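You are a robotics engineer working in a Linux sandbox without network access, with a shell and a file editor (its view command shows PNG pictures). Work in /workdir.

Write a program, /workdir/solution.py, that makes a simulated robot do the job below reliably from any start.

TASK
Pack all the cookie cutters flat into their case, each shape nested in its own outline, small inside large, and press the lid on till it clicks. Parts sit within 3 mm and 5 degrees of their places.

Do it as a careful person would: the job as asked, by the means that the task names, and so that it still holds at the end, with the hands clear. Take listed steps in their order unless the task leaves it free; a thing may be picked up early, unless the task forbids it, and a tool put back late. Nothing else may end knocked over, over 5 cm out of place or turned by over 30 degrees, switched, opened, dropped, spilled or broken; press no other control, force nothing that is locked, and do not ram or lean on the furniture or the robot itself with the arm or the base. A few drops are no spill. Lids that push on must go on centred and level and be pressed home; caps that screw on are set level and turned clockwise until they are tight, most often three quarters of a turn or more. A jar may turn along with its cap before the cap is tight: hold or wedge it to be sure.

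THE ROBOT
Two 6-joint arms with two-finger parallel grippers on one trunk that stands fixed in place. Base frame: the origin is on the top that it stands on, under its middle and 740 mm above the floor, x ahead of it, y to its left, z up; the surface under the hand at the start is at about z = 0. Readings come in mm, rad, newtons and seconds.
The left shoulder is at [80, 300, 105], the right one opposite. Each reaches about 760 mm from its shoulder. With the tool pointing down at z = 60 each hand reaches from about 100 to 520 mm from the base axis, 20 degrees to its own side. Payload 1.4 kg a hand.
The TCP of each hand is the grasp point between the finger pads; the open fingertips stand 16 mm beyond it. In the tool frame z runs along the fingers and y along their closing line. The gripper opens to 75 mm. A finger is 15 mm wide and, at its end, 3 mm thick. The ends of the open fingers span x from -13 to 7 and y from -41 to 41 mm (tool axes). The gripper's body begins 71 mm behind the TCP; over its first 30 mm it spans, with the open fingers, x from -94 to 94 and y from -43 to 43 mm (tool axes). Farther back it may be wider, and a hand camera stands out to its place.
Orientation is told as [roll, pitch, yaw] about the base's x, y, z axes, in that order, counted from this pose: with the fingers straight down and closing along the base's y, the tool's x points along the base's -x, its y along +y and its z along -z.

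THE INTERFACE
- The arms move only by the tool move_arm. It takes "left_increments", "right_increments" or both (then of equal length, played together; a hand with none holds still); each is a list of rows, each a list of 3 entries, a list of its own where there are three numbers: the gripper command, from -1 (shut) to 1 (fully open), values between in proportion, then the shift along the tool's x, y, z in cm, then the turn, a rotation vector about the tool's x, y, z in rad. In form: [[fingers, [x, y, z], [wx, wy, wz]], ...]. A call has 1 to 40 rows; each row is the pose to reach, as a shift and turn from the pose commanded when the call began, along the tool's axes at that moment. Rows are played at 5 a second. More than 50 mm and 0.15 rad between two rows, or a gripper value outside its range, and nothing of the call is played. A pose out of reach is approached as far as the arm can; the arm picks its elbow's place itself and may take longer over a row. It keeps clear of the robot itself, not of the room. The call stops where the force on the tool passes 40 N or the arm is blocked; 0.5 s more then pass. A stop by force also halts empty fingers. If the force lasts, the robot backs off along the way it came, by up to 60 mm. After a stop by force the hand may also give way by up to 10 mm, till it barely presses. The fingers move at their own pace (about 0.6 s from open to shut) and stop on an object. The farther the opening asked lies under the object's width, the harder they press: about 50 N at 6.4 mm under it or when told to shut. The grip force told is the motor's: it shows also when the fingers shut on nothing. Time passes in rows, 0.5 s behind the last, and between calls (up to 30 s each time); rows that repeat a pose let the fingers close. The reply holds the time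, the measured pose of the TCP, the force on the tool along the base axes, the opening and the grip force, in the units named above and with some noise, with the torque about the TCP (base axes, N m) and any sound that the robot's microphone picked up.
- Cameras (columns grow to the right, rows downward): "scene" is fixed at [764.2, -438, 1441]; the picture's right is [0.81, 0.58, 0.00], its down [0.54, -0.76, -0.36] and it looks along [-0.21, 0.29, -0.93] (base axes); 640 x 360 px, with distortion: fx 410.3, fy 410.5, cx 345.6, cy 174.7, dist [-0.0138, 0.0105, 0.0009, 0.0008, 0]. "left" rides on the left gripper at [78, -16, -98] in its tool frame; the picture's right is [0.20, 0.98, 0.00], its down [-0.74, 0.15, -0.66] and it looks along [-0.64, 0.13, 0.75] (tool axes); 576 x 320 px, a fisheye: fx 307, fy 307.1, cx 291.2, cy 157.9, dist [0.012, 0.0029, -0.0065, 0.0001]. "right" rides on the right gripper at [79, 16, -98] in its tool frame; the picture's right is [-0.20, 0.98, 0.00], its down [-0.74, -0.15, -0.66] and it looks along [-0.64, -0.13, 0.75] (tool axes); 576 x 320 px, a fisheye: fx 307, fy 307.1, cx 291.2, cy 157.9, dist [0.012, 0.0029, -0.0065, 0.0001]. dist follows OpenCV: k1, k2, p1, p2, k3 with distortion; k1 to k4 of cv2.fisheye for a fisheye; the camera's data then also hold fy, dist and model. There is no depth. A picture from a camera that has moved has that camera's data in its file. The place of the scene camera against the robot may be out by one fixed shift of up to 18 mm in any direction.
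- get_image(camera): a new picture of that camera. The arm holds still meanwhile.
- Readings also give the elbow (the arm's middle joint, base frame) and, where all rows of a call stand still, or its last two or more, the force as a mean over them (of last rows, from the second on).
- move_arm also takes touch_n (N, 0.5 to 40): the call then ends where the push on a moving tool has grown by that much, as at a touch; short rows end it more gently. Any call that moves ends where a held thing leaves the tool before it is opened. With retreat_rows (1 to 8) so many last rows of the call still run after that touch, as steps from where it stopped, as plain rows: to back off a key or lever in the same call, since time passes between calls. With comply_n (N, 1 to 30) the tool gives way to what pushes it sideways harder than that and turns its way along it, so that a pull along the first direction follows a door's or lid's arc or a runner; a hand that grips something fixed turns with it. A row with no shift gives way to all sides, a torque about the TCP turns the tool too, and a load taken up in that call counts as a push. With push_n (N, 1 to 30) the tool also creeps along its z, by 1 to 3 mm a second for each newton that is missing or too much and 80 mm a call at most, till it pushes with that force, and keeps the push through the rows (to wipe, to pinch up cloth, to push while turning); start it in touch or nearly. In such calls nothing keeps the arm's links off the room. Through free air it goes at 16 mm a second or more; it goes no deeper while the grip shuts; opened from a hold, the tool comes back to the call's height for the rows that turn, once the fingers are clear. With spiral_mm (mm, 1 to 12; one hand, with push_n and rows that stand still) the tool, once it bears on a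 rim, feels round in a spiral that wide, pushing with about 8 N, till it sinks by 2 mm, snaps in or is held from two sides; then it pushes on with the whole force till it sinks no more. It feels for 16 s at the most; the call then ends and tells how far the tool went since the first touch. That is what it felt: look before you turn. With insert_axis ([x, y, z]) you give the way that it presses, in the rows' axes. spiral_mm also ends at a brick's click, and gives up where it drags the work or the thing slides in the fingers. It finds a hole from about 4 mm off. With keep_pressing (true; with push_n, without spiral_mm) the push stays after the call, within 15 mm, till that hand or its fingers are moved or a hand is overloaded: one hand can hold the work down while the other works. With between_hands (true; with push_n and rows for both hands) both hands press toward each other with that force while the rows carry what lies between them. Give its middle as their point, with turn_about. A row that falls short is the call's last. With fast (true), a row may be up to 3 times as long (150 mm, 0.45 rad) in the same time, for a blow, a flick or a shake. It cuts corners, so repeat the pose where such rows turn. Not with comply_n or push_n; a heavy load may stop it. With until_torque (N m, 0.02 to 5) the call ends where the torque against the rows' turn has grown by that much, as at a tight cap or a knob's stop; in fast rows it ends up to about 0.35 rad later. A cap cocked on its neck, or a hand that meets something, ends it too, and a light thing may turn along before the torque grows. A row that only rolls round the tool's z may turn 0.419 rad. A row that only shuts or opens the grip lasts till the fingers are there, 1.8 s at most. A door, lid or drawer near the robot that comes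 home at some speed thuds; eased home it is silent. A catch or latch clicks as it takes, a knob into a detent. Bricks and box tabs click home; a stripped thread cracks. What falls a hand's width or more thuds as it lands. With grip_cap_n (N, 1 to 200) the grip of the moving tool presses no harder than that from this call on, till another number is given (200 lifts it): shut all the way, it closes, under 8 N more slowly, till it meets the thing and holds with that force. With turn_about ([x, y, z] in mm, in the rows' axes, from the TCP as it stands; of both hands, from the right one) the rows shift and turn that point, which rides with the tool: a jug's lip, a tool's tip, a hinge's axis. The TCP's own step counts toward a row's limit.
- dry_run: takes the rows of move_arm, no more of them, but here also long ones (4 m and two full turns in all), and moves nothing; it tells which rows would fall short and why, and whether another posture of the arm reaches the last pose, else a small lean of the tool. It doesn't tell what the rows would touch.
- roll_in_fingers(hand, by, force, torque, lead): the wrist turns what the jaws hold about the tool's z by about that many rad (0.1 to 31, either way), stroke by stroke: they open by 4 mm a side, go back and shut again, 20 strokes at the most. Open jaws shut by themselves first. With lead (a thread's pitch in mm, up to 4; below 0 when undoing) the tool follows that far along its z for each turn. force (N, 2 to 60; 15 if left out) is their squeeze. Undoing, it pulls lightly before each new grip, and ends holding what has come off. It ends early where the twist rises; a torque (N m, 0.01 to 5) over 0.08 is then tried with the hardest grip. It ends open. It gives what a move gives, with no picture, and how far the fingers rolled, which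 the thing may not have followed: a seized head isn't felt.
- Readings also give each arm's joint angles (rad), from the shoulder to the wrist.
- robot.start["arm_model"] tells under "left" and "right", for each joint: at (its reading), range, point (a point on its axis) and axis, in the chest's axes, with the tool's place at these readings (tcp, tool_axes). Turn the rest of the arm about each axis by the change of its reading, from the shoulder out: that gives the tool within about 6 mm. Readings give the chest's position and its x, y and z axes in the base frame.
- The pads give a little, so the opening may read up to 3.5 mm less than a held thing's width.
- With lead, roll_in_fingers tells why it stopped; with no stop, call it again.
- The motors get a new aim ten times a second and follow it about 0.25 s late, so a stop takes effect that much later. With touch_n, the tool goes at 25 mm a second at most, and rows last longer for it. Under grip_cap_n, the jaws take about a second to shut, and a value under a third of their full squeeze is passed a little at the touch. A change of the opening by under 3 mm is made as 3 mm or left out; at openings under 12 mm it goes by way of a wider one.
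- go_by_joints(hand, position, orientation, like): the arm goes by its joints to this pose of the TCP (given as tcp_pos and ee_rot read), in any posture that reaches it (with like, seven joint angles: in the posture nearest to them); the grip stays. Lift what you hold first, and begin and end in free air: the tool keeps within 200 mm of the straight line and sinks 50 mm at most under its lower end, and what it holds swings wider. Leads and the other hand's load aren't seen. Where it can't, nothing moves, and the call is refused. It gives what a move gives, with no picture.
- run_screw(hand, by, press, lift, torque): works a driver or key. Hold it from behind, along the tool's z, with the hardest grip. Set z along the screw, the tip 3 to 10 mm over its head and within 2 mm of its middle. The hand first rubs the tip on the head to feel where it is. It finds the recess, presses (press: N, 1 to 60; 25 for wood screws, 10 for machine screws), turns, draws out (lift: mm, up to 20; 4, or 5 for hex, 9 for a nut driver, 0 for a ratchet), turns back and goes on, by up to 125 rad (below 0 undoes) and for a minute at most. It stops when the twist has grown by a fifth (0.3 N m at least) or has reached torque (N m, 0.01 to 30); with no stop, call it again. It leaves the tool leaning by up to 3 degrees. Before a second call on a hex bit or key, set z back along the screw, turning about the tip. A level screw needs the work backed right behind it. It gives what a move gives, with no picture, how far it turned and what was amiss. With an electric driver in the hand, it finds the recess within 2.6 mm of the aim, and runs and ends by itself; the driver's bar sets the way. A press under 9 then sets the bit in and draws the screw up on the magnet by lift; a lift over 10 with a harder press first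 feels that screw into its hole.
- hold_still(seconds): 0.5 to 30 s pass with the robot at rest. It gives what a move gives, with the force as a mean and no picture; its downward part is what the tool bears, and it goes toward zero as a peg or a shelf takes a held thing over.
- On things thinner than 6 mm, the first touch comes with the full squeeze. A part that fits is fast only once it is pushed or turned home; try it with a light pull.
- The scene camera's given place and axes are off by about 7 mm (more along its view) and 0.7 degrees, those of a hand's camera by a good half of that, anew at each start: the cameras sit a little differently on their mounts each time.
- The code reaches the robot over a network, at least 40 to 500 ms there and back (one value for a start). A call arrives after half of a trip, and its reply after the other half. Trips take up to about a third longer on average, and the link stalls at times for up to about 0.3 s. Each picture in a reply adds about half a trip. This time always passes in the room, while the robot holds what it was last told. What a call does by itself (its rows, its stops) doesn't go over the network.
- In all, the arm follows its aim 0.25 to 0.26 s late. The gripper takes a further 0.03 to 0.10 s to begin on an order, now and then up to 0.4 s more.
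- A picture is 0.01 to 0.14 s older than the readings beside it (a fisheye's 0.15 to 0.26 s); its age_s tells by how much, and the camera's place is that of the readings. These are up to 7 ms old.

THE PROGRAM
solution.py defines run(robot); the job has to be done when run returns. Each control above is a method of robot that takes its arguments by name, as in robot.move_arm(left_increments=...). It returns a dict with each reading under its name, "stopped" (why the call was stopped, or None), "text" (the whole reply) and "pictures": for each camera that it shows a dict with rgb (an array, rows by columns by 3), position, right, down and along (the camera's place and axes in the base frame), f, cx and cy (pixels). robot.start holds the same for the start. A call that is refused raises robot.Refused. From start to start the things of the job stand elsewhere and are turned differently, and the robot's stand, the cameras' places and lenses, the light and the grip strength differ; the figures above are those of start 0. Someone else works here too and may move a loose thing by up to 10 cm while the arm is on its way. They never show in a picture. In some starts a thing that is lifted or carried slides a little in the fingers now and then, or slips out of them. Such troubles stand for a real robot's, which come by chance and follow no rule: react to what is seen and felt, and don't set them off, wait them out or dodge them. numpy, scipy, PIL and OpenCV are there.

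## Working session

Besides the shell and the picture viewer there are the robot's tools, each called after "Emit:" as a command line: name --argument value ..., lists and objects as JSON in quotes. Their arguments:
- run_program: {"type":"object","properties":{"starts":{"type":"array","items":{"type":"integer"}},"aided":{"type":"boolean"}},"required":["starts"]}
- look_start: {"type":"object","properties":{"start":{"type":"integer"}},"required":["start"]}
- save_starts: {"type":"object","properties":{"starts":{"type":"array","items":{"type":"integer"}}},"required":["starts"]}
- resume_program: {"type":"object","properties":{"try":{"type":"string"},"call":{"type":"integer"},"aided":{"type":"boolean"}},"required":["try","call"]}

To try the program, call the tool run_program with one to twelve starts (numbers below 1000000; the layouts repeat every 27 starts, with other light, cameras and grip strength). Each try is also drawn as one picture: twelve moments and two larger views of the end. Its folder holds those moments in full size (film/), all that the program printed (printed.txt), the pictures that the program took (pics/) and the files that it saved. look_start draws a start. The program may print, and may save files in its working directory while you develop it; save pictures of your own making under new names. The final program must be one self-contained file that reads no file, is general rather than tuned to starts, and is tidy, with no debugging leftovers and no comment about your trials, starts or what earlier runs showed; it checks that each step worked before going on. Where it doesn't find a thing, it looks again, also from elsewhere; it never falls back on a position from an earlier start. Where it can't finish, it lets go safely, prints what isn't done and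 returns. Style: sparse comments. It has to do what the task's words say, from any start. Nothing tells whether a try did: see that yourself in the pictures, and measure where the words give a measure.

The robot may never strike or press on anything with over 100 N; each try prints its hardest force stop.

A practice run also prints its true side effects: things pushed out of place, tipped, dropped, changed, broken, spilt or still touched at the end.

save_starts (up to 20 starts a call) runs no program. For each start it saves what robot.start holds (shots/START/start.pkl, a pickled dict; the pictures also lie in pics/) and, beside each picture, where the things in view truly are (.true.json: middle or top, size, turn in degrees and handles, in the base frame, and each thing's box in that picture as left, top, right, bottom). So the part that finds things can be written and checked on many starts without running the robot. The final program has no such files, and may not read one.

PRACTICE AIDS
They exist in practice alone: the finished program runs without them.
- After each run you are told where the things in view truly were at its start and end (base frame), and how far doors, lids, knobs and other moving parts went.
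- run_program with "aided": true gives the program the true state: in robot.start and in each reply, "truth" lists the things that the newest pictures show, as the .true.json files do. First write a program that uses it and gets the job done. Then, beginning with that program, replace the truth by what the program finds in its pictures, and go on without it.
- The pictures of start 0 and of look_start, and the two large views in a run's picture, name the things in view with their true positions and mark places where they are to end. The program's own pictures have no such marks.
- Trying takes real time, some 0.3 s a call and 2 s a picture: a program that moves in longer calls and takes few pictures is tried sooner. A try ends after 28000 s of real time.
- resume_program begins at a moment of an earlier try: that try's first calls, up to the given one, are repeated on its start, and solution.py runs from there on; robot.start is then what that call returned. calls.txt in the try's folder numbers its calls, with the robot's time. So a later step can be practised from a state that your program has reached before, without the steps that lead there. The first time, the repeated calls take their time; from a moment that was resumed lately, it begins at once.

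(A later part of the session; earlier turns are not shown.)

```bash
cd /workdir && cat src/62_plan.py
```

```text
# ---------------------------------------------------------------- what stands where

POLE = np.array([[15 - .28 * z, 0, z, 42 if z < 50 else 31] for z in range(0, 900, 20)])
PAD = pose((-2, 0, 12))
GRIP_HEIGHT = 14.


def hand_pose(x, y, z, yaw, tilt, roll=0.):
    """The tool with the middle of its pads at x, y, z, its fingers leaning toward the yaw."""
    return flat(x, y, yaw, z) @ pose(turn=(0, -tilt, 0)) @ flat(0, 0, roll) @ DOWN @ inv(PAD)


@functools.lru_cache(None)
def spans(shape, level):
    """Where the pads can go on a cutter's outside, closing along y, and the width there."""
    P = dense(outline_of(shape, level), 40)
    middle, first, count = {'star': (0, 0, 10), 'heart': (-2.55, PI / 4, 4),
                            'round': (0, 0, 24), 'square': (0, 0, 4)}[shape]
    found = []
    for yaw in first + np.arange(count) * 2 * PI / count:
        T = flat(0, middle, yaw)
        x, y = ((P - T[:2, 3]) @ T[:2, :2]).T
        y = y[np.abs(x) < 7.5]
        found.append((T @ flat(0, (y.max() + y.min()) / 2), y.max() - y.min()))
    return found


@functools.lru_cache(None)
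def bites(shape, level):
    """Where the pads can go on one wall, closing along x from its outside in, and its thickness under them."""
    P, found = outline_of(shape, level), []
    edges, inward = np.roll(P, -1, 0) - P, grown(P, -1) - P
    long = norm(edges) > 22
    for at, way in zip(np.r_[P, (P + edges / 2)[long]], np.r_[inward, edges[long, ::-1] * [-1, 1]]):
        T = flat(*at, np.arctan2(way[1], way[0]))
        x, y = ((np.r_[dense(P, 40), dense(grown(P, -WALL), 40)] - at) @ T[:2, :2]).T
        x = x[(np.abs(y) < 6.6) & (x < 15)]
        if np.ptp(x) < 6.5:
            found.append((T @ flat(x.min(), 0), np.ptp(x)))
    return found


@functools.lru_cache(None)
def hand_points(side, width):
    """Points on the hand in the tool's frame, each with the room that it wants."""
    rows = []
    for z in (16, 11, 6, 0, -7, -15, -26, -38, -50, -64):
        back, front, thick = (np.interp(-z, -FINGER[:, 0], FINGER[:, k]) for k in (1, 2, 3))
        rows += [(x, way * (width / 2 + y), z, 2.5 + max(-z, 0) / 16)
                 for x in np.linspace(back, front, 3 + (z < -20) * 2) for y in (0, thick + .8) for way in (-1, 1)]
    rows += [(x, y, z, 6) for x in np.linspace(-94, 15, 7) for y in np.linspace(-43, 43, 5) for z in (-71, -101)
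             if abs(y) > 40 or x in (-94, 15)]
    aside = 17.5 if side == 'right' else -17.5
    return np.array(rows + [(86, aside, -107, 23), (55, aside / 2, -115, 18), (-44, 0, -130, 45), (-44, 0, -166, 45)])


class Grip:
    """A way to take a thing: its pose in the tool's frame before and after the fingers shut.

    The tool comes down at an offset, back, from the first of these. For a far cutter,
    foot is the place on its wall that the lower fingertip then creeps up to.
    """

    def __init__(self, cost, before, width, opening, after=None, back=np.eye(4), foot=None):
        self.cost, self.width, self.opening, self.back, self.foot = cost, width, min(opening, 75.), back, foot
        self.open, self.shut = before, before if after is None else after


def best_first(grips):
    return sorted((grip for grip in grips if grip.cost < np.inf), key=lambda grip: grip.cost)[:30]


class Cutter:
    """A cutter; its shape is known once a hand's camera has seen it."""

    def __init__(self, level, place, shape=None):
        self.level, self.place, self.shape, self.faulty = level, place, shape, False

    @property
    def body(self):
        return cutter_body(self.shape, self.level)

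    @property
    def outline(self):
        return outline_of(self.shape, self.level)

    @property
    def radius(self):
        return norm(self.outline).max() if self.shape else 39 - 4.5 * self.level

    def __str__(self):
        return f'{SIZES[self.level]} {self.shape or COLOURS[self.level]} cutter'


class Lid:
    shape, radius = 'lid', LID_HALF * 2 ** .5
    outline = dense(square(LID_HALF), 8)

    def __init__(self, place):
        self.place, self.body = place, lid_body()

    def __str__(self):
        return 'lid'


class Table:
    """The things on the table. Packed cutters are told in the case's frame, from the innermost on."""

    def __init__(self, arms):
        self.case = self.lid = self.top = self.overhang = None
        self.loose, self.nests = [], {shape: [] for shape in POCKETS}
        self.shifts, self.trust, self.empty_spots = [], {'case': .35, 'lid': .35}, []
        self.in_reach = np.min([norm(GRID - arm.chain.base[:2]) for arm in arms], 0) < 850
        self.bare, self.open_air = np.zeros((2, *GRID.shape[:2]), bool)
        for arm in arms:
            self.open_air[cell(apply(arm.tool(), hand_points(arm.side, 75)[:, :3])[:, :2])] = True
            self.open_air[cell(arm.chain.base[:2] + square(45))] = True

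    def shift(self):
        """How far the scene camera stands off its told place, as the working arm sees it."""
        return np.median(self.shifts, axis=0) if self.shifts else np.zeros(2)

    def shift_by(self, step):
        self.shifts = [self.shift() + step]
        self.lid = None if self.lid is None else flat(*step) @ self.lid
        for cutter in self.loose + self.empty_spots:
            cutter.place, cutter.shape = flat(*step) @ cutter.place, None

    def refine_shift(self, miss):
        before = self.shift()
        self.shifts.append(before + miss)
        self.lid = None if self.lid is None else flat(*self.shift() - before) @ self.lid

    def covers(self, xy, margin=0.):
        covered = np.zeros(xy.shape[:-1], bool)
        for place, half in ((self.lid, LID_HALF), (self.case, CASE_HALF)):
            if place is not None:
                covered |= in_square(xy, place, half + margin)
        return covered

    def update(self, view, balls):
        """Takes in a scene picture; what the robot's balls hide in it stays as it was."""
        top = self.top = TopView(view, flat(*self.shift()) @ view.told, balls)
        outside = cv2.distanceTransform(np.uint8(~convex(top.top | self.open_air)), cv2.DIST_L2, 3) * CELL
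        self.overhang = outside * np.where(top.shown, 1, .6)
        for name, (place, share) in (('lid', top.lid), ('case', top.case)):
            known = getattr(self, name)
            if share > self.trust[name]:
                self.trust[name] = min(share, .68)
                if known is None:
                    setattr(self, name, place)
                elif norm((place - known)[:2, 3]) > 35:
                    log('scene moves', name, share, place[:2, 3], known[:2, 3])  #D
                    setattr(self, name, flat(*place[:2, 3], yaw_of(known) + wrap(yaw_of(place) - yaw_of(known), PI / 2)))
        if self.shifts:
            self.bare = np.where(top.hidden, self.bare, top.bare)
            self.list_cutters(top.cutters(self.covers(GRID, 12) | ~self.in_reach))

    def list_cutters(self, spots):
        empty, kept = morph(self.top.bare, cv2.MORPH_ERODE, 30) & ~self.top.hidden, []
        for cutter in self.loose:
            at = cutter.place[:2, 3]
            same = [spot for spot in spots if spot[0] == cutter.level and norm(spot[1] - at) < 36]
            if same and not cutter.shape:
                cutter.place = flat(*same[0][1])
            spots = [spot for spot in spots if all(spot is not other for other in same)]
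            if same or not empty[cell(at)]:
                kept.append(cutter)
        kept += [Cutter(level, flat(*xy)) for level, xy in spots
                 if not any(c.level == level and norm(c.place[:2, 3] - xy) < 25 for c in self.empty_spots)]
        self.loose = [cutter for cutter in kept if self.missing(cutter.level)]

    def add(self, thing, place):
        thing.place = place
        if thing.shape == 'lid':
            self.lid = place
        else:
            self.loose.append(thing)

    def remove(self, thing):
        if thing.shape == 'lid':
            self.lid = None
        else:
            self.loose = [cutter for cutter in self.loose if cutter is not thing]

    def missing(self, level):
        """The shapes of that size that are still to be packed."""
        return [shape for shape, nest in self.nests.items()
                if (level < 3 or shape == 'round') and all(cutter.level != level for cutter in nest)]

    def due(self, cutter):
        """Whether all the smaller ones of its shape are well packed."""
        return not (any(cutter.shape in self.missing(level) for level in range(cutter.level + 1, 4))
                    or any(inner.faulty for inner in self.nests[cutter.shape]))

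    def unpack(self, shape):
        """Counts the outermost cutter of a nest as loose again."""
        cutter = self.nests[shape].pop()
        cutter.faulty = False
        self.add(cutter, self.case @ cutter.place)
        return cutter

    def seat(self, shape, turns=0):
        return flat(*POCKETS[shape], turns * 2 * PI / SYMMETRY[shape], CASE_FLOOR)

    def under(self, cutter, place):
        """The cutter and what it surrounds at that place."""
        inside = [c for c in self.loose if c.level > cutter.level and norm((c.place - place)[:2, 3]) < 8]
        in_pocket = norm((place - self.case @ self.seat(cutter.shape))[:2, 3]) < 8
        return [cutter] + inside + [cutter.shape] * int(in_pocket)

    def room(self, X, skip=()):
        """How far points stay from the table and from the things on it."""
        z = X[:, 2]
        discs = [(*c.place[:2, 3], c.radius, c.place[2, 3] + HEIGHT) for c in self.loose if c not in skip]
        discs += [(*(self.case @ nest[-1].place)[:2, 3], nest[-1].radius, CASE_FLOOR + HEIGHT)
                  for shape, nest in self.nests.items() if nest and shape not in skip]
        room = z + 1000 * ('table' in skip)
        if 'case' not in skip:
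            out = np.abs(apply(inv(self.case), X)[:, :2]).max(1) - CASE_HALF
            room = np.min([room, np.maximum(np.abs(out + 1.5) - 1.5, z - CASE_RIM), np.maximum(out, z - CASE_RIDGE + 2)], 0)
        if self.lid is not None and 'lid' not in skip:
            out = np.abs(apply(inv(self.lid), X)[:, :2]).max(1) - LID_HALF
            room = np.minimum(room, np.maximum(out, z - self.lid[2, 3] - LID_TOP))
            if 'knob' not in skip:
                discs.append((*self.lid[:2, 3], KNOB_RADIUS, self.lid[2, 3] + KNOB_TOP))
        if discs:
            x, y, radius, top = np.array(discs).T
            room = np.minimum(room, np.maximum(np.hypot(X[:, :1] - x, X[:, 1:2] - y) - radius, X[:, 2:] - top).min(1))
        return room


class Planner:
    """Rates poses of the working arm and finds ways between them."""

    TRAVEL_HEIGHT = 52.

    def __init__(self, arm, idle, table):
        self.arm, self.idle, self.table = arm, idle, table
        self.shunned = []
        self.carry()

    def carry(self, grasp=np.eye(4), outline=np.zeros((0, 2))):
        self.load = np.c_[apply(grasp, np.c_[outline, outline[:, 0] * 0]), outline[:, 0] * 0 + 5]

    def polar(self, xy):
        d = xy - self.arm.chain.base[:2]
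        return np.arctan2(d[1], d[0]), norm(d)

    def points(self, T, width):
        P = np.vstack([hand_points(self.arm.side, round(width)), self.load])
        return apply(T, P[:, :3]), P[:, 3]

    def clear_of_robot(self, q, X, want):
        """How far the arm stays from the pole, the other arm and its own foot."""
        tall = np.vstack([POLE, self.idle.balls(self.idle.q)])
        P = np.vstack([np.c_[X, want][want > 4], self.arm.balls(q).reshape(7, 7, 4)[:, 2:4].reshape(-1, 4)])
        tall = tall[norm(tall[:, :3] - X[0]) < 480]
        room = (norm(P[:, None, :3] - tall[:, :3]) - P[:, 3:] - tall[:, 3]).min(initial=99)
        off = X - self.arm.chain.base * [1, 1, 0]
        column = np.maximum(norm(off[:, :2]) - 45, X[:, 2] - 150)
        plate = np.maximum((np.abs(off[:, :2]) - [36, 100]).max(1), X[:, 2] - 20)
        return min(room, (np.minimum(column, plate) - want).min())

    def clearance(self, q):
        return self.clear_of_robot(q, *self.points(self.arm.tool(q), 75))

    def rate(self, T, width, skip=(), least=.04):
        """The cost of a pose of the tool: infinite where it is out of reach or the hand would touch something."""
        margin = self.arm.margin(T)
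        if margin < least:
            return np.inf
        q, (X, want) = self.arm.angles(T), self.points(T, width)
        hand = slice(len(X) - len(self.load))
        room, clear = (self.table.room(X[hand], skip) - want[hand]).min(), self.clear_of_robot(q, X, want)
        if min(room, clear) < 0:
            return np.inf
        stretch = ramp(FOREARM_BEND - q[2], -.7, -.2)
        failures = sum(norm(T[:3, 3] - S[:3, 3]) < 25 and gap(T, S)[1] < .35 for S in self.shunned)
        return (2 * ramp(-margin, -.25, 0) ** 2 + 3 * stretch ** 2 + 2 / (1 + room) + 4 * ramp(-clear, -32, 0) ** 2
                + self.overhang(X) / 20 + 2 * failures)

    def rate_fine(self, T, width, skip):
        """The cost of a pose for fine work, which a stretched elbow spoils."""
        return self.rate(T, width, skip) + 3 * ramp(-self.arm.angles(T)[2], -1.4, -.9)

    def overhang(self, X):
        """How far points stand out beyond the table's edge, where there may be a wall."""
        return self.table.overhang[cell(X[:, :2])].max()

    def lifted(self, q, rise):
        """Straight up. A stretched elbow stays as it is, and the hand leans a little instead."""
        chain, goal = self.arm.chain, raised(self.arm.tool(q), rise)
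        if q[2] > FOREARM_BEND + .9:
            up = self.arm.angles(goal)
            if chain.margin(up) > .03:
                return up
        up = q.copy()
        for _ in range(2):
            miss = (inv(self.arm.tool(up)) @ goal)[:3, 3]
            up[[1, 3]] += np.linalg.lstsq(chain.jacobian(up)[:3, [1, 3]], miss, rcond=None)[0]
            up[3] = min(up[3], chain.high[3] - .02)
        return up

    def lowest(self, q):
        X, want = self.points(self.arm.tool(q), self.arm.width)
        return (X[:, 2] - np.maximum(want - 6, 0)).min()

    def climb(self, q):
        rise = self.TRAVEL_HEIGHT - self.lowest(q)
        return [q] + [self.lifted(q, h) for h in np.linspace(0, rise, int(rise / 12) + 2)[1:]] if rise > 2 else [q]

    def escapes(self, q):
        """Ways up to the travel height: straight, or else after a step away from the robot's own parts."""
        yield self.climb(q)[1:]
        for distance in (8, 16, 30):
            steps = [self.arm.angles(flat(*xy) @ self.arm.tool(q)) for xy in circle(distance, 8)]
            steps.sort(key=self.clearance, reverse=True)
            yield from (self.climb(step) for step in steps[:5] if self.arm.chain.margin(step) > 0)

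    def across(self, stops):
        """Joint angles that pass through the stops and stay level between them."""
        for a, b in zip(stops, stops[1:]):
            low = self.lowest(a), self.lowest(b)
            for s in np.linspace(0, 1, int(np.abs(b - a).max() / .1) + 2)[1:]:
                q = a + s * (b - a)
                yield self.lifted(q, low[0] + s * (low[1] - low[0]) - self.lowest(q)) if s < 1 else q

    def routes(self, start, goal):
        """Clear ways up, across and down; those that keep over the table come first."""
        up, down, spare = self.climb(start), self.climb(goal)[::-1], []
        allowed = 10 + max(self.overhang(self.points(self.arm.tool(q), 75)[0]) for q in (start, goal))
        least = min(0, self.clearance(up[-1]) - 3, self.clearance(down[0]) - 3)
        for between in itertools.chain([[]], self.detours(up[-1], down[0])):
            path, overhang = [], 0
            for q in self.across([up[-1]] + between + [down[0]]):
                X, want = self.points(self.arm.tool(q), 75)
                path.append(q)
                overhang = max(overhang, self.overhang(X))
                if self.arm.chain.margin(q) < 0 or self.clear_of_robot(q, X, want) < least:
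                    break
            else:
                if overhang < allowed:
                    yield up[1:] + path + down[1:]
                else:
                    spare.append((overhang, up[1:] + path + down[1:]))
        yield from (path for _, path in sorted(spare, key=lambda way: way[0]))

    def detours(self, a, b):
        """Stops for ways that keep nearer to the arm's foot or farther from it. A lid goes edge first, and tilted."""
        base, rolls, tilts = self.arm.chain.base[:2], (0, 1.5, -1.5), (0,)
        if len(self.load) == len(Lid.outline):
            x, y = (self.load[1] - self.load[0])[:2]
            rolls, tilts = wrap(np.arctan2(y, x), PI / 2) + np.array([0, 1, -1]) * PI / 2, (0, .3, .55)
        for tilt, z, radius, roll in itertools.product(tilts, (85, 130, 180, 250), (240, 160, 145, 130, 330), rolls):
            stops = [self.arm.angles(hand_pose(*base + radius * unit_at(q[0]), z, q[0], tilt, roll)) for q in (a, b)]
            if self.arm.chain.margin(stops[0]) > 0 and self.lowest(stops[0]) > self.TRAVEL_HEIGHT - 8:
                yield stops

    def viewpoints(self, target, rolls=(0, .8, -.8, 1.6, -1.6), heights=(70, 105, 150, 200)):
        """Poses from which the camera has a point in open view, the better ones first."""
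        swing, found = self.polar(target[:2])[0], []
        for roll, tilt, z, gaze in itertools.product(rolls, (0, .25, .5, .75, .95, -.3), heights, (.47, .62)):
            T = hand_pose(0, 0, z, swing, tilt, roll)
            eye, ray = apply(T, self.arm.seat[:3, 3]), T[:3, :3] @ [-np.sin(gaze), 0, np.cos(gaze)]
            distance = (target[2] - eye[2]) / ray[2]
            T[:2, 3] += (target - eye - distance * ray)[:2]
            if 0 < distance < 350:
                found.append(((distance / 150) ** 2 + 2 * max(np.arccos(-ray[2]) - .5, 0) + .4 * abs(roll) + .7 * abs(tilt), T))
        found = [(cost + self.rate(T, 75), T) for cost, T in found]
        return [T for cost, T in sorted(found, key=lambda f: f[0]) if cost < np.inf]

    def picks(self, cutter, place):
        """Grips across a cutter, the best first. Those that do not suit its pocket cost over 50."""
        tilts = np.array([-.6, -.45, -.3, -.15, 0, .15, .3, .42, .54, .64, .72, .79])
        if tilt_of(place) > 1:
            tilts = -np.array([.8, 1, 1.2, 1.4, 1.6])

        def costs(rate, at):
            skip = self.table.under(cutter, at)
            return np.array([[rate(at @ T @ hand_pose(0, 0, GRIP_HEIGHT, 0, tilt), min(width + 14, 75), skip)
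                              for tilt in tilts] for T, width in spans(cutter.shape, cutter.level)])

        pick = costs(self.rate, place) + 2 * np.abs(tilts)
        put = costs(self.rate_fine, self.table.case @ self.table.seat(cutter.shape))
        put += np.where(np.abs(tilts + .02) < .45, 3 * np.abs(tilts + .1), np.inf)
        kinds = len(put) // SYMMETRY[cutter.shape]
        cost = pick + np.minimum([put[k % kinds::kinds].min(0) for k in range(len(put))], 50)
        found = []
        for k, j in np.argwhere(np.isfinite(cost)):
            T, width = spans(cutter.shape, cutter.level)[k]
            found.append(Grip(cost[k, j], inv(T @ hand_pose(0, 0, GRIP_HEIGHT, 0, tilts[j])), width, width + 16))
        return best_first(found)

    def pinches(self, cutter):
        """Grips on one wall: from above, or for a far cutter with one finger over the other, which tips it up."""
        place, found = raised(cutter.place, max(-cutter.place[2, 3], 0)), []
        swing, skip = self.polar(place[:2, 3])[0], self.table.under(cutter, place)
        for (wall, thick), side in itertools.product(bites(cutter.shape, cutter.level), (-1, 1)):
            T = wall @ hand_pose(thick / 2, 0, GRIP_HEIGHT + 2, side * PI / 2, 0)
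            cost = self.rate(place @ T, 14, skip) + thick / 2 - (place @ T)[2, 3] / 10
            found.append(Grip(cost, inv(T), thick, 14))
            if abs(wrap(yaw_of(place @ wall) - swing)) > .9:
                continue
            for tilt, roll in itertools.product(np.arange(.78, 1.26, .04), (0, .25)):
                sin, cos, height = np.sin(tilt), np.cos(tilt), 2.5 + 6 * roll
                depth = (HEIGHT - height) * cos - thick * sin
                opening = (HEIGHT - height) * sin + (thick + 8) * cos + 2.5
                T = pose(turn=(0, -tilt, 0)) @ DOWN @ flat(0, 0, side * (PI / 2 - roll))
                tips = apply(T, [(-1, way * opening / 2, 16) for way in (-1, 1)])
                foot, T = wall @ pose(height * UP), pose(-tips[tips[:, 2].argmin()]) @ T
                q = self.arm.angles(place @ foot @ T)
                cost = self.rate(raised(place @ foot @ T, 5), opening, skip) + 80 / np.clip(depth, 1, 10)
                cost += 2 * tilt + 6 * roll + abs(q[5] - self.arm.q[5]) / 2 + 200 * max(.62 - q[2], 0)
                shut = wall @ pose((thick / 2, 0, HEIGHT + 16 - depth)) @ DOWN @ flat(0, 0, side * PI / 2)
                back = inv(T) @ pose((-8, 0, 6), (0, .04, 0)) @ T
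                found.append(Grip(cost, inv(foot @ T), thick, opening, inv(shut), back, foot))
        return best_first(found)

    def knob_grips(self, place):
        swing, found = self.polar(place[:2, 3])[0] - yaw_of(place), []
        for roll, tilt in itertools.product(np.arange(-5, 6) * .3, (0, .15, .3, .42, .52, .62, .72, .8)):
            T = hand_pose(0, 0, KNOB_FOOT + 3, swing + roll, tilt) @ pose((0, 0, 8 - 4 * tilt))
            cost = self.rate(place @ T, 60, ['knob'], .07) + 4 * tilt + .3 * abs(roll)
            found.append(Grip(cost, inv(T), 2 * KNOB_RADIUS, 60))
        return best_first(found)

    def knob_pinches(self, place):
        """Grips on the rim of a far knob, with one finger over it and the other under it, up against the stem."""
        (swing, reach), found = self.polar(place[:2, 3]), []
        # A far lid gets the benefit of the doubt until it is seen from close by.
        hoped = pose(np.r_[-7 * ramp(reach, 700, 760) * unit_at(swing), max(-place[2, 3], 0)]) @ place
        for tilt, side, turn, short in itertools.product((1.28, 1.32), (-1, 1), (0, .12, .24), (3, 7, 11)):
            T = (flat(0, 0, swing - yaw_of(place) - side * turn) @ pose((-short, 0, KNOB_FOOT + 4), (0, -tilt, 0))
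                 @ DOWN @ flat(0, 0, side * PI / 2, -16))
            cost = self.rate(hoped @ T, 26, ['lid'], .025) + tilt + turn + short / 2
            found.append(Grip(cost, inv(T), 15, 26, back=pose(-32 * UP)))
        return best_first(found)

    def lane(self, place, grip, home):
        """Poses of the tool that slide the pinched lid toward home, or None."""
        base, (swing, reach), found = self.arm.chain.base[:2], self.polar(place[:2, 3]), []
        outline = np.c_[Lid.outline, np.zeros(len(Lid.outline))]
        least = min(self.table.room(apply(place, outline), ['lid', 'table']).min() - 2, 14)
        allowed = self.overhang(apply(place, outline)) + 5
        for turn, radius in itertools.product(np.arange(-15, 16) * .06, np.arange(reach - 30, 450, -25)):
            places = [flat(*base + (reach + s * s * (radius - reach)) * unit_at(swing + s * turn), yaw_of(place) + s * turn)
                      for s in np.linspace(0, 1, 15)[1:]]
            swept, left = np.vstack([apply(T, outline) for T in places]), norm(places[-1][:2, 3] - home)
            room = self.table.room(swept, ['lid', 'table']).min()
            if room > least and self.overhang(swept) < allowed and left < norm(place[:2, 3] - home) - 20:
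                found.append((60 / max(room, 5) + abs(turn) + max(left, 490) / 25 + 3 * (left > 630), places))
        for _, places in sorted(found, key=lambda f: f[0]):
            poses = [T @ inv(grip.shut) for T in places]
            if all(self.rate(T, grip.width, ['lid'], 0) < np.inf for T in poses):
                return poses
        return None
```

```bash
cd /workdir && sed -n 1,300p src/70_hand.py
```

```text
# ---------------------------------------------------------------- seeing and handling

ROUGH = (8, 8, 6, 4, 3, 2, 2)


class Worker:
    """One arm at work, with what it knows of the table. The other arm stays folded."""

    def __init__(self, robot):
        self.robot, self.arm, self.idle = robot, Arm(robot, 'left'), Arm(robot, 'right')
        self.table = Table((self.arm, self.idle))
        self.main = self.plan = self.goal = self.held = self.sight = None
        self.held_width = self.attempts = 0

    @property
    def grasp(self):
        """The held thing in the tool's frame; sight has it in the camera's."""
        return self.arm.mount() @ self.sight

    def survey(self, picture=None):
        picture = picture or self.robot.get_image(camera='scene')['pictures']['scene']
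        self.table.update(View(picture), np.vstack([POLE] + [arm.balls(arm.q) for arm in (self.arm, self.idle)]))
        if isinstance(self.held, Lid):
            self.table.lid = None
        log('survey', ' '.join(f'{c.level}{(c.shape or "")[:2]}' for c in self.table.loose), self.table.shift())  #D

    def fold(self, arm, radius):
        arm.anchor()
        goal = hand_pose(*arm.chain.base[:2] + (radius, 0), 100, 0, 0)
        if not arm.follow([arm.angles(blend(arm.tool(), goal, s)) for s in np.linspace(0, 1, 6)[1:]]):
            print(f'The {arm.side} arm did not fold all the way.')

    def prepare(self):
        """Folds both arms out of the view, chooses the one nearer to the case and calibrates it there."""
        table = self.table
        if self.main is None:
            self.survey(self.robot.start['pictures']['scene'])
            for radius in (210, 170):
                for arm in (self.arm, self.idle):
                    self.fold(arm, radius)
                self.survey()
                if table.case is not None:
                    break
            else:
                raise Trouble('the case was not found')
            self.arm, self.idle = sorted((self.arm, self.idle), key=lambda arm: norm(arm.chain.base - table.case[:3, 3]))
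            self.main = self.arm
            self.fold(self.idle, 175)
        self.calibrate()

    def calibrate(self):
        """Looks at the case from three sides, which tells how the arm's readings and the scene camera are off."""
        table, told = self.table, self.table.case
        self.plan = Planner(self.arm, self.idle, table)
        self.find_case(fresh=True)
        for roll in (1.3, -1.3):
            if self.go_to_first(self.plan.viewpoints(apply(table.case, (0, 0, CASE_FLOOR)), [roll], [85, 110])):
                self.see_case(self.look(), wide=True)
        table.trust['case'] = 1
        self.stand_back(0)
        place, share = table.top.case
        if share > .5 and norm((place - told)[:2, 3]) > 35:
            told = place
        log('SHIFT', (table.case - told)[:2, 3], share, (table.case - place)[:2, 3])  #D
        table.shift_by((table.case - told)[:2, 3])
        table.trust['case'] = .68
        self.survey()
        self.stand_back(1)

    def change_arms(self):
        if not self.go_to_first([hand_pose(*self.arm.chain.base[:2] + (radius, 0), 100, 0, 0) for radius in (175, 210)]):
            raise Trouble('the arm could not be folded')
        self.arm, self.idle = self.idle, self.arm
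        self.calibrate()

    def nearer_to_idle(self, thing):
        at = thing.place[:2, 3]
        return self.arm is self.main and norm(at - self.idle.chain.base[:2]) < norm(at - self.arm.chain.base[:2])

    def move(self, path, **options):
        if not self.arm.follow(path, **options):
            raise Trouble('the arm was stopped')

    def travel(self, path):
        self.move(path)
        self.arm.anchor()

    def climb(self):
        """Goes up to the travel height; after a stop, by a way that the robot agrees to."""
        arm = self.arm
        for path in self.plan.escapes(arm.q):
            if arm.sure or not path or not arm.objection(path):
                break
        else:
            path = self.plan.climb(arm.q)
        if path:
            self.move(path, step=18)
        if not arm.sure:
            arm.anchor()

    def way_to(self, q, onward=()):
        """A clear way to the joint angles that the robot has agreed to, or None."""
        if not self.arm.sure:
            self.climb()
        self.goal = self.arm.tool(([q] + list(onward))[-1])
        for path in itertools.islice(self.plan.routes(self.arm.q, q), 12):
            objection = self.arm.objection(path + list(onward))
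            if objection != 'way':
                return None if objection else path
        return None

    def go_to_first(self, poses):
        for T in poses[:16]:
            path = self.way_to(self.arm.angles(T))
            if path:
                self.travel(path)
                return True
        return False

    def go_and_look(self, target, attempt, **options):
        """Takes a picture of a point, from a different side at each attempt."""
        rolls = [(0, .8, -.8, 1.6, -1.6), (.8, 1.6), (-.8, -1.6), (0,)][attempt % 4]
        if self.held is None:
            self.arm.opening = 75.
        if not (self.go_to_first(self.plan.viewpoints(target, rolls, **options))
                or self.go_to_first(self.plan.viewpoints(target))):
            log('no viewpoint', target)  #D
        return self.look()

    def stand_back(self, attempt):
        """Takes a scene picture with the arm out of the way, to one side or the other."""
        swings = np.linspace(-1.2, 1.2, 9)
        poses = [hand_pose(*self.arm.chain.base[:2] + 200 * unit_at(swing), 110, swing, 0) for swing in swings]
        costs = [3 * self.plan.rate(T, 75) for T in poses] + swings * (-1) ** attempt
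        self.go_to_first([poses[k] for k in np.argsort(costs) if costs[k] < np.inf])
        self.survey()

    def look(self):
        return self.arm.look(empty=self.held is None)

    def contents(self, case):
        return [(cutter.body, case @ cutter.place) for nest in self.table.nests.values() for cutter in nest[-1:]]

    def load_in_view(self):
        return [] if self.held is None else [(self.held.body, self.sight)]

    def see_case(self, view, wide=False, fresh=False):
        """The case in the camera's frame, or None."""
        body, start = case_body(), inv(self.arm.camera()) @ self.table.case

        def fit_from(T, slide, reaches=ROUGH):
            T = view.slide(body, T, slide, self.load_in_view() + self.contents(T)) if slide else T
            return view.fit(body, T, (15, 15, 15, .08, .08, .1), reaches, self.load_in_view() + self.contents(T))

        fit = fit_from(start, 0)
        if fresh or not fit.good(.62, 60):
            turns = np.arange(4) * PI / 2 if wide and not any(self.table.nests.values()) else [0]
            starts = [start @ flat(0, 0, turn + more) for turn in turns for more in ((0, .14, -.14) if wide else [0])]
            fit = best_fit([fit_from(T, 80 if wide else 40) for T in starts] + [fit], 50)
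            if wide and not fit.good(.62, 60):
                starts = [pose(unit(start[:3, 3]) * farther) @ T for T in starts for farther in (-34, -17, 0, 17, 34)]
                fit = best_fit([fit_from(T, 80, (14, 11) + ROUGH) for T in starts] + [fit], 50)
        log('case', fit.share, fit.count, twist(inv(start) @ fit.place) * [1, 1, 1, 1e3, 1e3, 1e3], quiet=True)  #D
        if not fit.good(.5, 50):
            return None
        self.table.case, self.table.trust['case'] = self.arm.learn('case', fit, fresh), .68
        return fit.place

    def find_case(self, fresh=False):
        for attempt in range(5):
            view = self.go_and_look(apply(self.table.case, (0, 0, CASE_FLOOR)), attempt, heights=(110, 150))
            if self.see_case(view, True, fresh) is not None:
                return
            self.table.trust['case'] = .35
            self.stand_back(attempt)
        raise Trouble('the case was not found')

    def match_cutter(self, view, level, near, radius, foot):
        """The best fit and the shape of a cutter of that size that lies on the table or, with a foot over 0, on a thing."""
        table, camera = self.table, self.arm.camera()
        case = inv(camera) @ table.case
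        others = self.contents(case) + [(case_body(), case)] if foot else []
        packed = [apply(table.case, c.place[:3, 3])[:2] for nest in table.nests.values() for c in nest if c.level == level]

        def covers(xy):
            if not foot:
                return table.covers(xy, 6)
            return sum((norm(xy - at) < 34 - NEST_STEP * level for at in packed), ~table.covers(xy, 45)) > 0

        def best(starts, spread):
            fits = [(view.fit(cutter_body(shape, level), inv(camera) @ T, spread, others=others), shape) for shape, T in starts]
            return max(fits, key=lambda f: f[0].share * (f[0].count > 30), default=(Fit(None, 0, 0, None), None))

        guesses = view.guess_cutters(camera, level, table.missing(level), near, radius, foot, covers)
        fit, shape = best(guesses[:6], (8, 8, 5, .04, .04, .2))
        if guesses and not fit.good(.72):
            tilts = [pose(HEIGHT * UP + z * UP, np.r_[turn, 0]) @ pose(-HEIGHT * UP)
                     for z in (5, 18) for turn in np.vstack([[0, 0], circle(.33, 6)])]
            fit, shape = best([(shape, T @ tilt) for shape, T in guesses[:3] for tilt in tilts], (10, 10, 10, .2, .2, .2))
        log('spot', level, near, foot, shape, fit.share, fit.count)  #D
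        return fit, shape

    def spot_cutter(self, view, level, near, radius):
        """The cutter of that size that shows around a point, or None. The table takes note of it."""
        table = self.table
        for foot in (0., CASE_RIDGE)[:1 + table.covers(near, radius)]:
            fit, shape = self.match_cutter(view, level, near, radius, foot)
            if fit.good(.72) and norm(fit.place[:3, 3]) < 400:
                break
        else:
            return None
        cutter = Cutter(level, None, shape)
        self.note(cutter, fit, fresh=True)
        for old in [c for c in table.loose if c.level == level]:
            if old.shape == shape or norm((old.place - cutter.place)[:2, 3]) < 40:
                table.loose.remove(old)
                if not old.shape and not foot:
                    table.refine_shift((cutter.place - old.place)[:2, 3])
        table.loose.append(cutter)
        return cutter

    def note(self, cutter, fit, fresh=False):
        place = self.arm.camera() @ fit.place
        if abs(place[2, 3]) < 10 + 5 * fresh and tilt_of(place) < .08 and not self.table.covers(place[:2, 3]):
            self.arm.learn('thing', fit, fresh)
            place = self.arm.camera() @ fit.place
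        cutter.place = levelled(place, place[2, 3]) if tilt_of(place) < .06 else place

    def see_again(self, cutter):
        view, back = self.look(), inv(self.arm.camera())
        others = self.contents(back @ self.table.case) + [(case_body(), back @ self.table.case)]
        for slide in (False, True):
            start = view.slide(cutter.body, back @ cutter.place, 30) if slide else back @ cutter.place
            fit = view.fit(cutter.body, start, (8, 8, 6, .04, .04, .1), ROUGH, others)
            log('again', fit.share, fit.count, twist(inv(back @ cutter.place) @ fit.place) * [1, 1, 1, 1e3, 1e3, 1e3], quiet=True)  #D
            if fit.good(.62 if slide else .7):
                return self.note(cutter, fit)
        trouble, cutter.shape = Trouble(f'the {cutter} is not where it was'), None
        raise trouble

    def see_held(self, view, case=None, known=True):
        """Measures how the thing sits in the fingers. A faint picture does not overrule a known pose."""
        body, start = self.held.body, self.sight
        others = [] if case is None else self.contents(case) + [(case_body(), case)]
        fit = view.fit(body, start, (4, 4, 4, .08, .08, .1), ROUGH, others)
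        if not fit.good(.78):
            pad = inv(self.arm.mount()) @ PAD
            starts = [view.slide(body, pad @ pose(turn=(0, turn, 0)) @ inv(pad) @ start, 30)
                      for turn in (0, .2, -.2, .4, -.4)]
            starts += [pad @ flat(0, 0, turn, 6) @ inv(pad) @ start for turn in (0, .08, -.08)]
            for _ in range(2):
                fit = best_fit([view.fit(body, T, (8, 8, 8, .2, .2, .2), ROUGH, others) for T in starts] + [fit])
                starts = [fit.place]
            steady = view.fit(body, start, (.1, .1, .1, .002, .002, .002), (2, 2), others)
            log('steady', steady.share, fit.share, quiet=True)  #D
            if known and steady.share > max(fit.share - .17, .3):
                return
        log('held', fit.share, fit.count, twist(inv(start) @ fit.place) * [1, 1, 1, 1e3, 1e3, 1e3], quiet=True)  #D
        if not fit.good(.55):
            raise Trouble(f'the {self.held} does not show in the fingers')
        self.sight = fit.place

    def holds(self):
        """Whether the thing is still in the fingers."""
        if self.held_width > 20 and self.arm.width < 8:
            return False
        try:
            self.see_held(self.look())
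        except Trouble:
            return self.arm.width > 8
        return True

    def hover(self, thing, grips):
        """Goes to just over the first grip that has a clear way, and returns that grip or None."""
        for grip in grips:
            goal = self.arm.angles(thing.place @ inv(grip.open) @ grip.back)
            path = self.way_to(self.plan.lifted(goal, 34), [goal])
            if path:
                log('pick', str(thing), thing.place[:3, 3], 'cost', grip.cost, 'q', goal * 1000, 'tilt', tilt_of(inv(grip.open) @ DOWN), grip.opening)  #D
                self.arm.opening = grip.opening
                self.travel(path)
                return grip
        return None

    def approach(self, thing, grip):
        """The joint angles at which the hovering tool comes down. For a far cutter the elbow stays as it is."""
        arm, goal = self.arm, thing.place @ inv(grip.open) @ grip.back
        if grip.foot is None:
            return arm.angles(goal)
        tip = grip.open @ grip.foot
        return arm.q + arm.turns_for(tip, goal @ tip, -arm.miss(tip, goal @ tip)[:3])

    def reach(self, thing, grips, see):
        """Sets the open fingers about a thing. grips() plans for its place, and see() measures that anew."""
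        arm, plan = self.arm, self.plan
        for attempt in range(2):
            grip = self.hover(thing, grips())
            if grip is None:
                return None
            see(thing)
```

```bash
cd /workdir && sed -n 300,520p src/70_hand.py
```

```text
            see(thing)
            goal = self.approach(thing, grip)
            off = norm((arm.tool() - arm.tool(goal))[:2, 3])
            if arm.chain.margin(goal) > .018 and off < (30 if grip.foot is None else 7 + 8 * attempt):
                break
        else:
            raise Trouble(f'the {thing} is not where it was')
        if off > 8:
            self.move([plan.lifted(goal, 34)], step=12)
        self.move([plan.lifted(goal, rise) for rise in (28, 19, 10, 0)], step=12)
        see(thing)
        tolerance = np.array([2, 2, 1.2, .05, .05, 1 if thing.shape in ('round', 'lid') else .06])
        if grip.foot is not None:
            arrived = self.creep(thing, grip)
        elif grip.back[2, 3]:
            arm.trim(inv(grip.back) @ grip.open, thing.place, tolerance * [3, 1.5, 2, 2, 2, 2], 2)
            arrived = self.glide(thing.place @ inv(grip.open), -grip.back[2, 3])
        else:
            log('at grasp', arm.miss(grip.open, thing.place) * [1, 1, 1, 1e3, 1e3, 1e3])  #D
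            arm.trim(grip.open, thing.place, tolerance)
            log('at grasp', arm.miss(grip.open, thing.place) * [1, 1, 1, 1e3, 1e3, 1e3])  #D
            arrived = norm(arm.miss(grip.open, thing.place) / tolerance) < 2.6
        if not arrived:
            self.back_off(grip)
            raise Trouble(f'the fingers did not get down beside the {thing}')
        return grip

    def creep(self, cutter, grip):
        """Slides the lower fingertip over the table up to the wall: the shoulder bears down while the wrist leans out."""
        arm, tip, order = self.arm, grip.open @ grip.foot, None
        for attempt in range(9):
            foot = cutter.place @ grip.foot
            miss = arm.miss(tip, foot)[:3]
            log('creep', miss, tilt_of(arm.tool() @ DOWN), cutter.place[:3, 3], tilt_of(cutter.place), arm.motor * 1000, (arm.aim - arm.motor) * 1000)  #D
            if miss[0] > -1.6 - .15 * attempt and (miss[2] < 4 or miss[0] > 1.5):
                return miss[2] < 4 and abs(miss[1]) < 4.5
            step = arm.turns_for(tip, foot, -miss * [1, 1, 0])
            if order is None and abs(step[0]) > .0018 and attempt < 3:
                arm.nudge(step * BY_BASE)
            else:
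                if order is None:
                    order = arm.motor + arm.friction(arm.drag, BY_SHOULDER, arm.q) + arm.shoulder_turn(foot, miss[2] + 6)
                else:
                    order = order + arm.shoulder_turn(foot, .7 * max(miss[2] - 1.5, 0))
                    order += step * min(.8, .025 / abs(step[3])) * (miss[2] < 6)
                if not arm.play(arm.spaced([arm.aim, order], 8, False) + [order] * 2):
                    return False
            self.see_again(cutter)
        return False

    def glide(self, goal, length):
        """Goes along the fingers to a little past the goal, in steps that each make up for the miss of the one before."""
        arm, lead = self.arm, np.zeros(3)
        past = max([0] + [d for d in range(8) if arm.angles(goal @ pose((0, 0, d)))[2] > FOREARM_BEND + .22])
        for ahead in np.linspace(9 - length, past, int((length + past) / 7)):
            stop = goal @ pose((0, 0, ahead))
            self.move([arm.angles(pose(lead) @ stop)], step=6, free=False)
            miss = (stop - arm.tool())[:3, 3]
            log('glide', miss, arm.q[2])  #D
            lead += miss
            lead -= stop[:3, 2] * (lead @ stop[:3, 2]) / 2
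        return norm(miss) < 9

    def back_off(self, grip):
        arm = self.arm
        arm.grip(grip.opening)
        if grip.back[2, 3]:
            self.move([arm.angles(arm.tool() @ grip.back)], step=6, free=False)

    def tip_up(self, cutter, grip):
        """Hooks the upper finger over a far cutter's rim and draws back, so that the wall leans into the fingers."""
        arm, tip, foot = self.arm, grip.open @ grip.foot, cutter.place @ grip.foot
        arm.play([arm.aim + BY_WRIST * (arm.motor - arm.aim + .045)])
        arm.grip(grip.opening - 4 - 6 * np.cos(tilt_of(grip.open @ DOWN)))
        order = arm.motor + .045 * BY_WRIST + arm.friction(arm.drag, -BY_SHOULDER, arm.q) / 2
        arm.play([order])
        for _ in range(3):
            left = 11 + arm.miss(tip, foot)[0]
            if left > 1.5:
                order = order + arm.turns_for(tip, foot, (-min(left, 7), 0, 0)) * (BY_SHOULDER + BY_WRIST)
                arm.play(arm.spaced([arm.aim, order], 5, False) + [order])
        log('tipped', arm.miss(tip, foot)[:3], arm.width)  #D

    def shut(self, thing, grip, force):
        arm = self.arm
        if grip.foot is not None:
            self.tip_up(thing, grip)
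        arm.grip(0, grip_cap_n=force)
        log('take', str(thing), grip.width, arm.width, arm.miss(grip.open, thing.place)[:3])  #D
        if not -7 < arm.width - grip.width < 5:
            self.back_off(grip)
            raise Trouble(f'the fingers missed the {thing}')

    def pick(self, thing, grips, see):
        """Takes a thing, lifts it and looks how it sits. False if there is no way to it."""
        arm, grip = self.arm, self.reach(thing, grips, see)
        if grip is None:
            return False
        self.shut(thing, grip, 200. if thing.shape == 'lid' else 18.)
        self.held, self.sight, self.held_width, self.attempts = thing, inv(arm.mount()) @ grip.shut, arm.width, 0
        self.plan.carry(grip.shut, thing.outline)
        self.table.remove(thing)
        self.climb()
        self.see_held(self.look(), known=False)
        self.plan.carry(self.grasp, thing.outline)
        return True

    def let_go(self, rise=34.):
        arm, self.held = self.arm, None
        self.plan.carry()
        arm.grip(arm.width + 14)
        self.move([self.plan.lifted(arm.q, rise * s) for s in (.3, .6, 1)], step=12)

    def free_places(self, radius):
        """Spots of bare table in easy reach with room for a thing of that radius, and their costs."""
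        table, base = self.table, self.main.chain.base[:2]
        xy = base + np.vstack([circle(r, int(r / 6)) for r in range(240, 580, 35)])
        inner = morph(table.top.top, cv2.MORPH_ERODE, 2 * radius + 40)
        xy = xy[inner[cell(xy)] & (norm(xy) > radius + 110) & (xy[:, 0] > base[0])
                & (norm(xy - self.arm.chain.base[:2]) < 580) & (norm(xy - self.idle.tool()[:2, 3]) > radius + 130)]
        room = table.room(np.c_[xy, np.zeros(len(xy))], ['table']) - radius
        xy, room = xy[room > 18], room[room > 18]
        return xy, 40 / room + 8 * ring_mean(~table.bare, 0, radius + 12)[cell(xy)] + np.abs(norm(xy - base) - 380) / 100

    def lowest_rest(self):
        """The held thing just over the table: level, or else leaning on its edge so that the hand stays clear."""
        tool, P = inv(self.grasp), self.held.outline
        corners = np.vstack([np.c_[P, np.full(len(P), z)] for z in (0, HEIGHT)])
        for lean in np.arange(0, tilt_of(tool @ DOWN) + .01, .1):
            T = pose(turn=lean * unit(np.cross(UP, tool[:3, 2])))
            T = raised(T, -apply(T, corners)[:, 2].min())
            X, want = self.plan.points(T @ tool, self.arm.width + 14)
            height = (want - X[:, 2])[:-len(P)].max() + .5
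            if height < 7:
                break
        return raised(T, max(height, 0))

    def set_aside(self, handy):
        """Stands the held thing on a free spot, if possible in a pose that is handy for the next grip."""
        arm, plan, table, thing = self.arm, self.plan, self.table, self.held
        (xy, costs), rest, options = self.free_places(thing.radius), self.lowest_rest(), []
        costs += norm(xy - arm.tool()[:2, 3]) / 200
        for k in np.argsort(costs)[:40]:
            places = [flat(*xy[k], yaw) @ rest for yaw in np.arange(12) * PI / 6]
            rates = [plan.rate(place @ inv(self.grasp), arm.width + 14) for place in places]
            options += [(costs[k] + rates[j], places[j]) for j in np.argsort(rates)[:3]]
        places = [place for cost, place in sorted(options, key=lambda o: o[0]) if cost < np.inf]
        plan.carry()
        best = list(itertools.islice((place for place in places[:80] if handy(levelled(place))), 1))
        plan.carry(self.grasp, thing.outline)
        for place in best + places[:12]:
            goal = arm.angles(place @ inv(self.grasp))
            path = self.way_to(plan.lifted(goal, 36), [goal])
            if path:
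                break
        else:
            raise Trouble(f'there is no free spot for the {thing}')
        log('aside', place[:2, 3], len(best), tilt_of(place), place[2, 3])  #D
        self.travel(path)
        if not self.holds():
            raise Trouble(f'the {thing} has slipped out')
        place = flat(*place[:2, 3], yaw_of(place @ inv(rest))) @ self.lowest_rest()
        goal = arm.angles(place @ inv(self.grasp))
        self.move([plan.lifted(goal, rise) for rise in (20, 10, 0)], step=10, free=False)
        log('put down', arm.miss(self.grasp, place) * [1, 1, 1, 1e3, 1e3, 1e3])  #D
        if (arm.tool() @ self.grasp - place)[2, 3] > 9:
            table.bare &= norm(GRID - place[:2, 3]) > 60
            raise Trouble(f'the {thing} does not come down on the table')
        table.add(thing, levelled(arm.tool() @ self.grasp))
        self.let_go()

    def recover(self, attempt):
        """Gets back to a known state after a trouble."""
        arm, table, thing = self.arm, self.table, self.held
        if self.plan is None:
            return
        self.plan.shunned += [] if self.goal is None else [self.goal]
        if thing is not None:
            arm.grip(0)
            if not self.holds():
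                print(f'The {thing} has slipped out of the fingers.')
                table.add(thing if thing.shape == 'lid' else Cutter(thing.level, None), levelled(arm.tool() @ self.grasp))
                self.held = None
                self.plan.carry()
        self.climb()
        if attempt > 2:
            self.stand_back(attempt)
        else:
            self.survey()

    def persist(self, step, tries):
        """Repeats a step that went wrong."""
        for attempt in range(tries):
            try:
                if attempt:
                    self.recover(attempt)
                return step()
            except (Trouble, self.robot.Refused) as trouble:
                log('TROUBLE', trouble)  #D
                if attempt == tries - 1:
                    raise Trouble(trouble)
                print(f'Trying again: {trouble}.')

    def let_go_safely(self):
        try:
            self.persist(lambda: self.held is None or self.set_aside(lambda place: True), 3)
        except Trouble:
            height = self.table.room(self.plan.points(self.arm.tool(), self.arm.width)[0]).min()
            self.arm.follow([self.plan.lifted(self.arm.q, -height * s) for s in (.3, .6, 1)], step=8, free=False)
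            self.arm.grip(75)
            self.held = None
        if self.plan is not None:
            self.arm.follow(self.plan.climb(self.arm.q), step=18)
```

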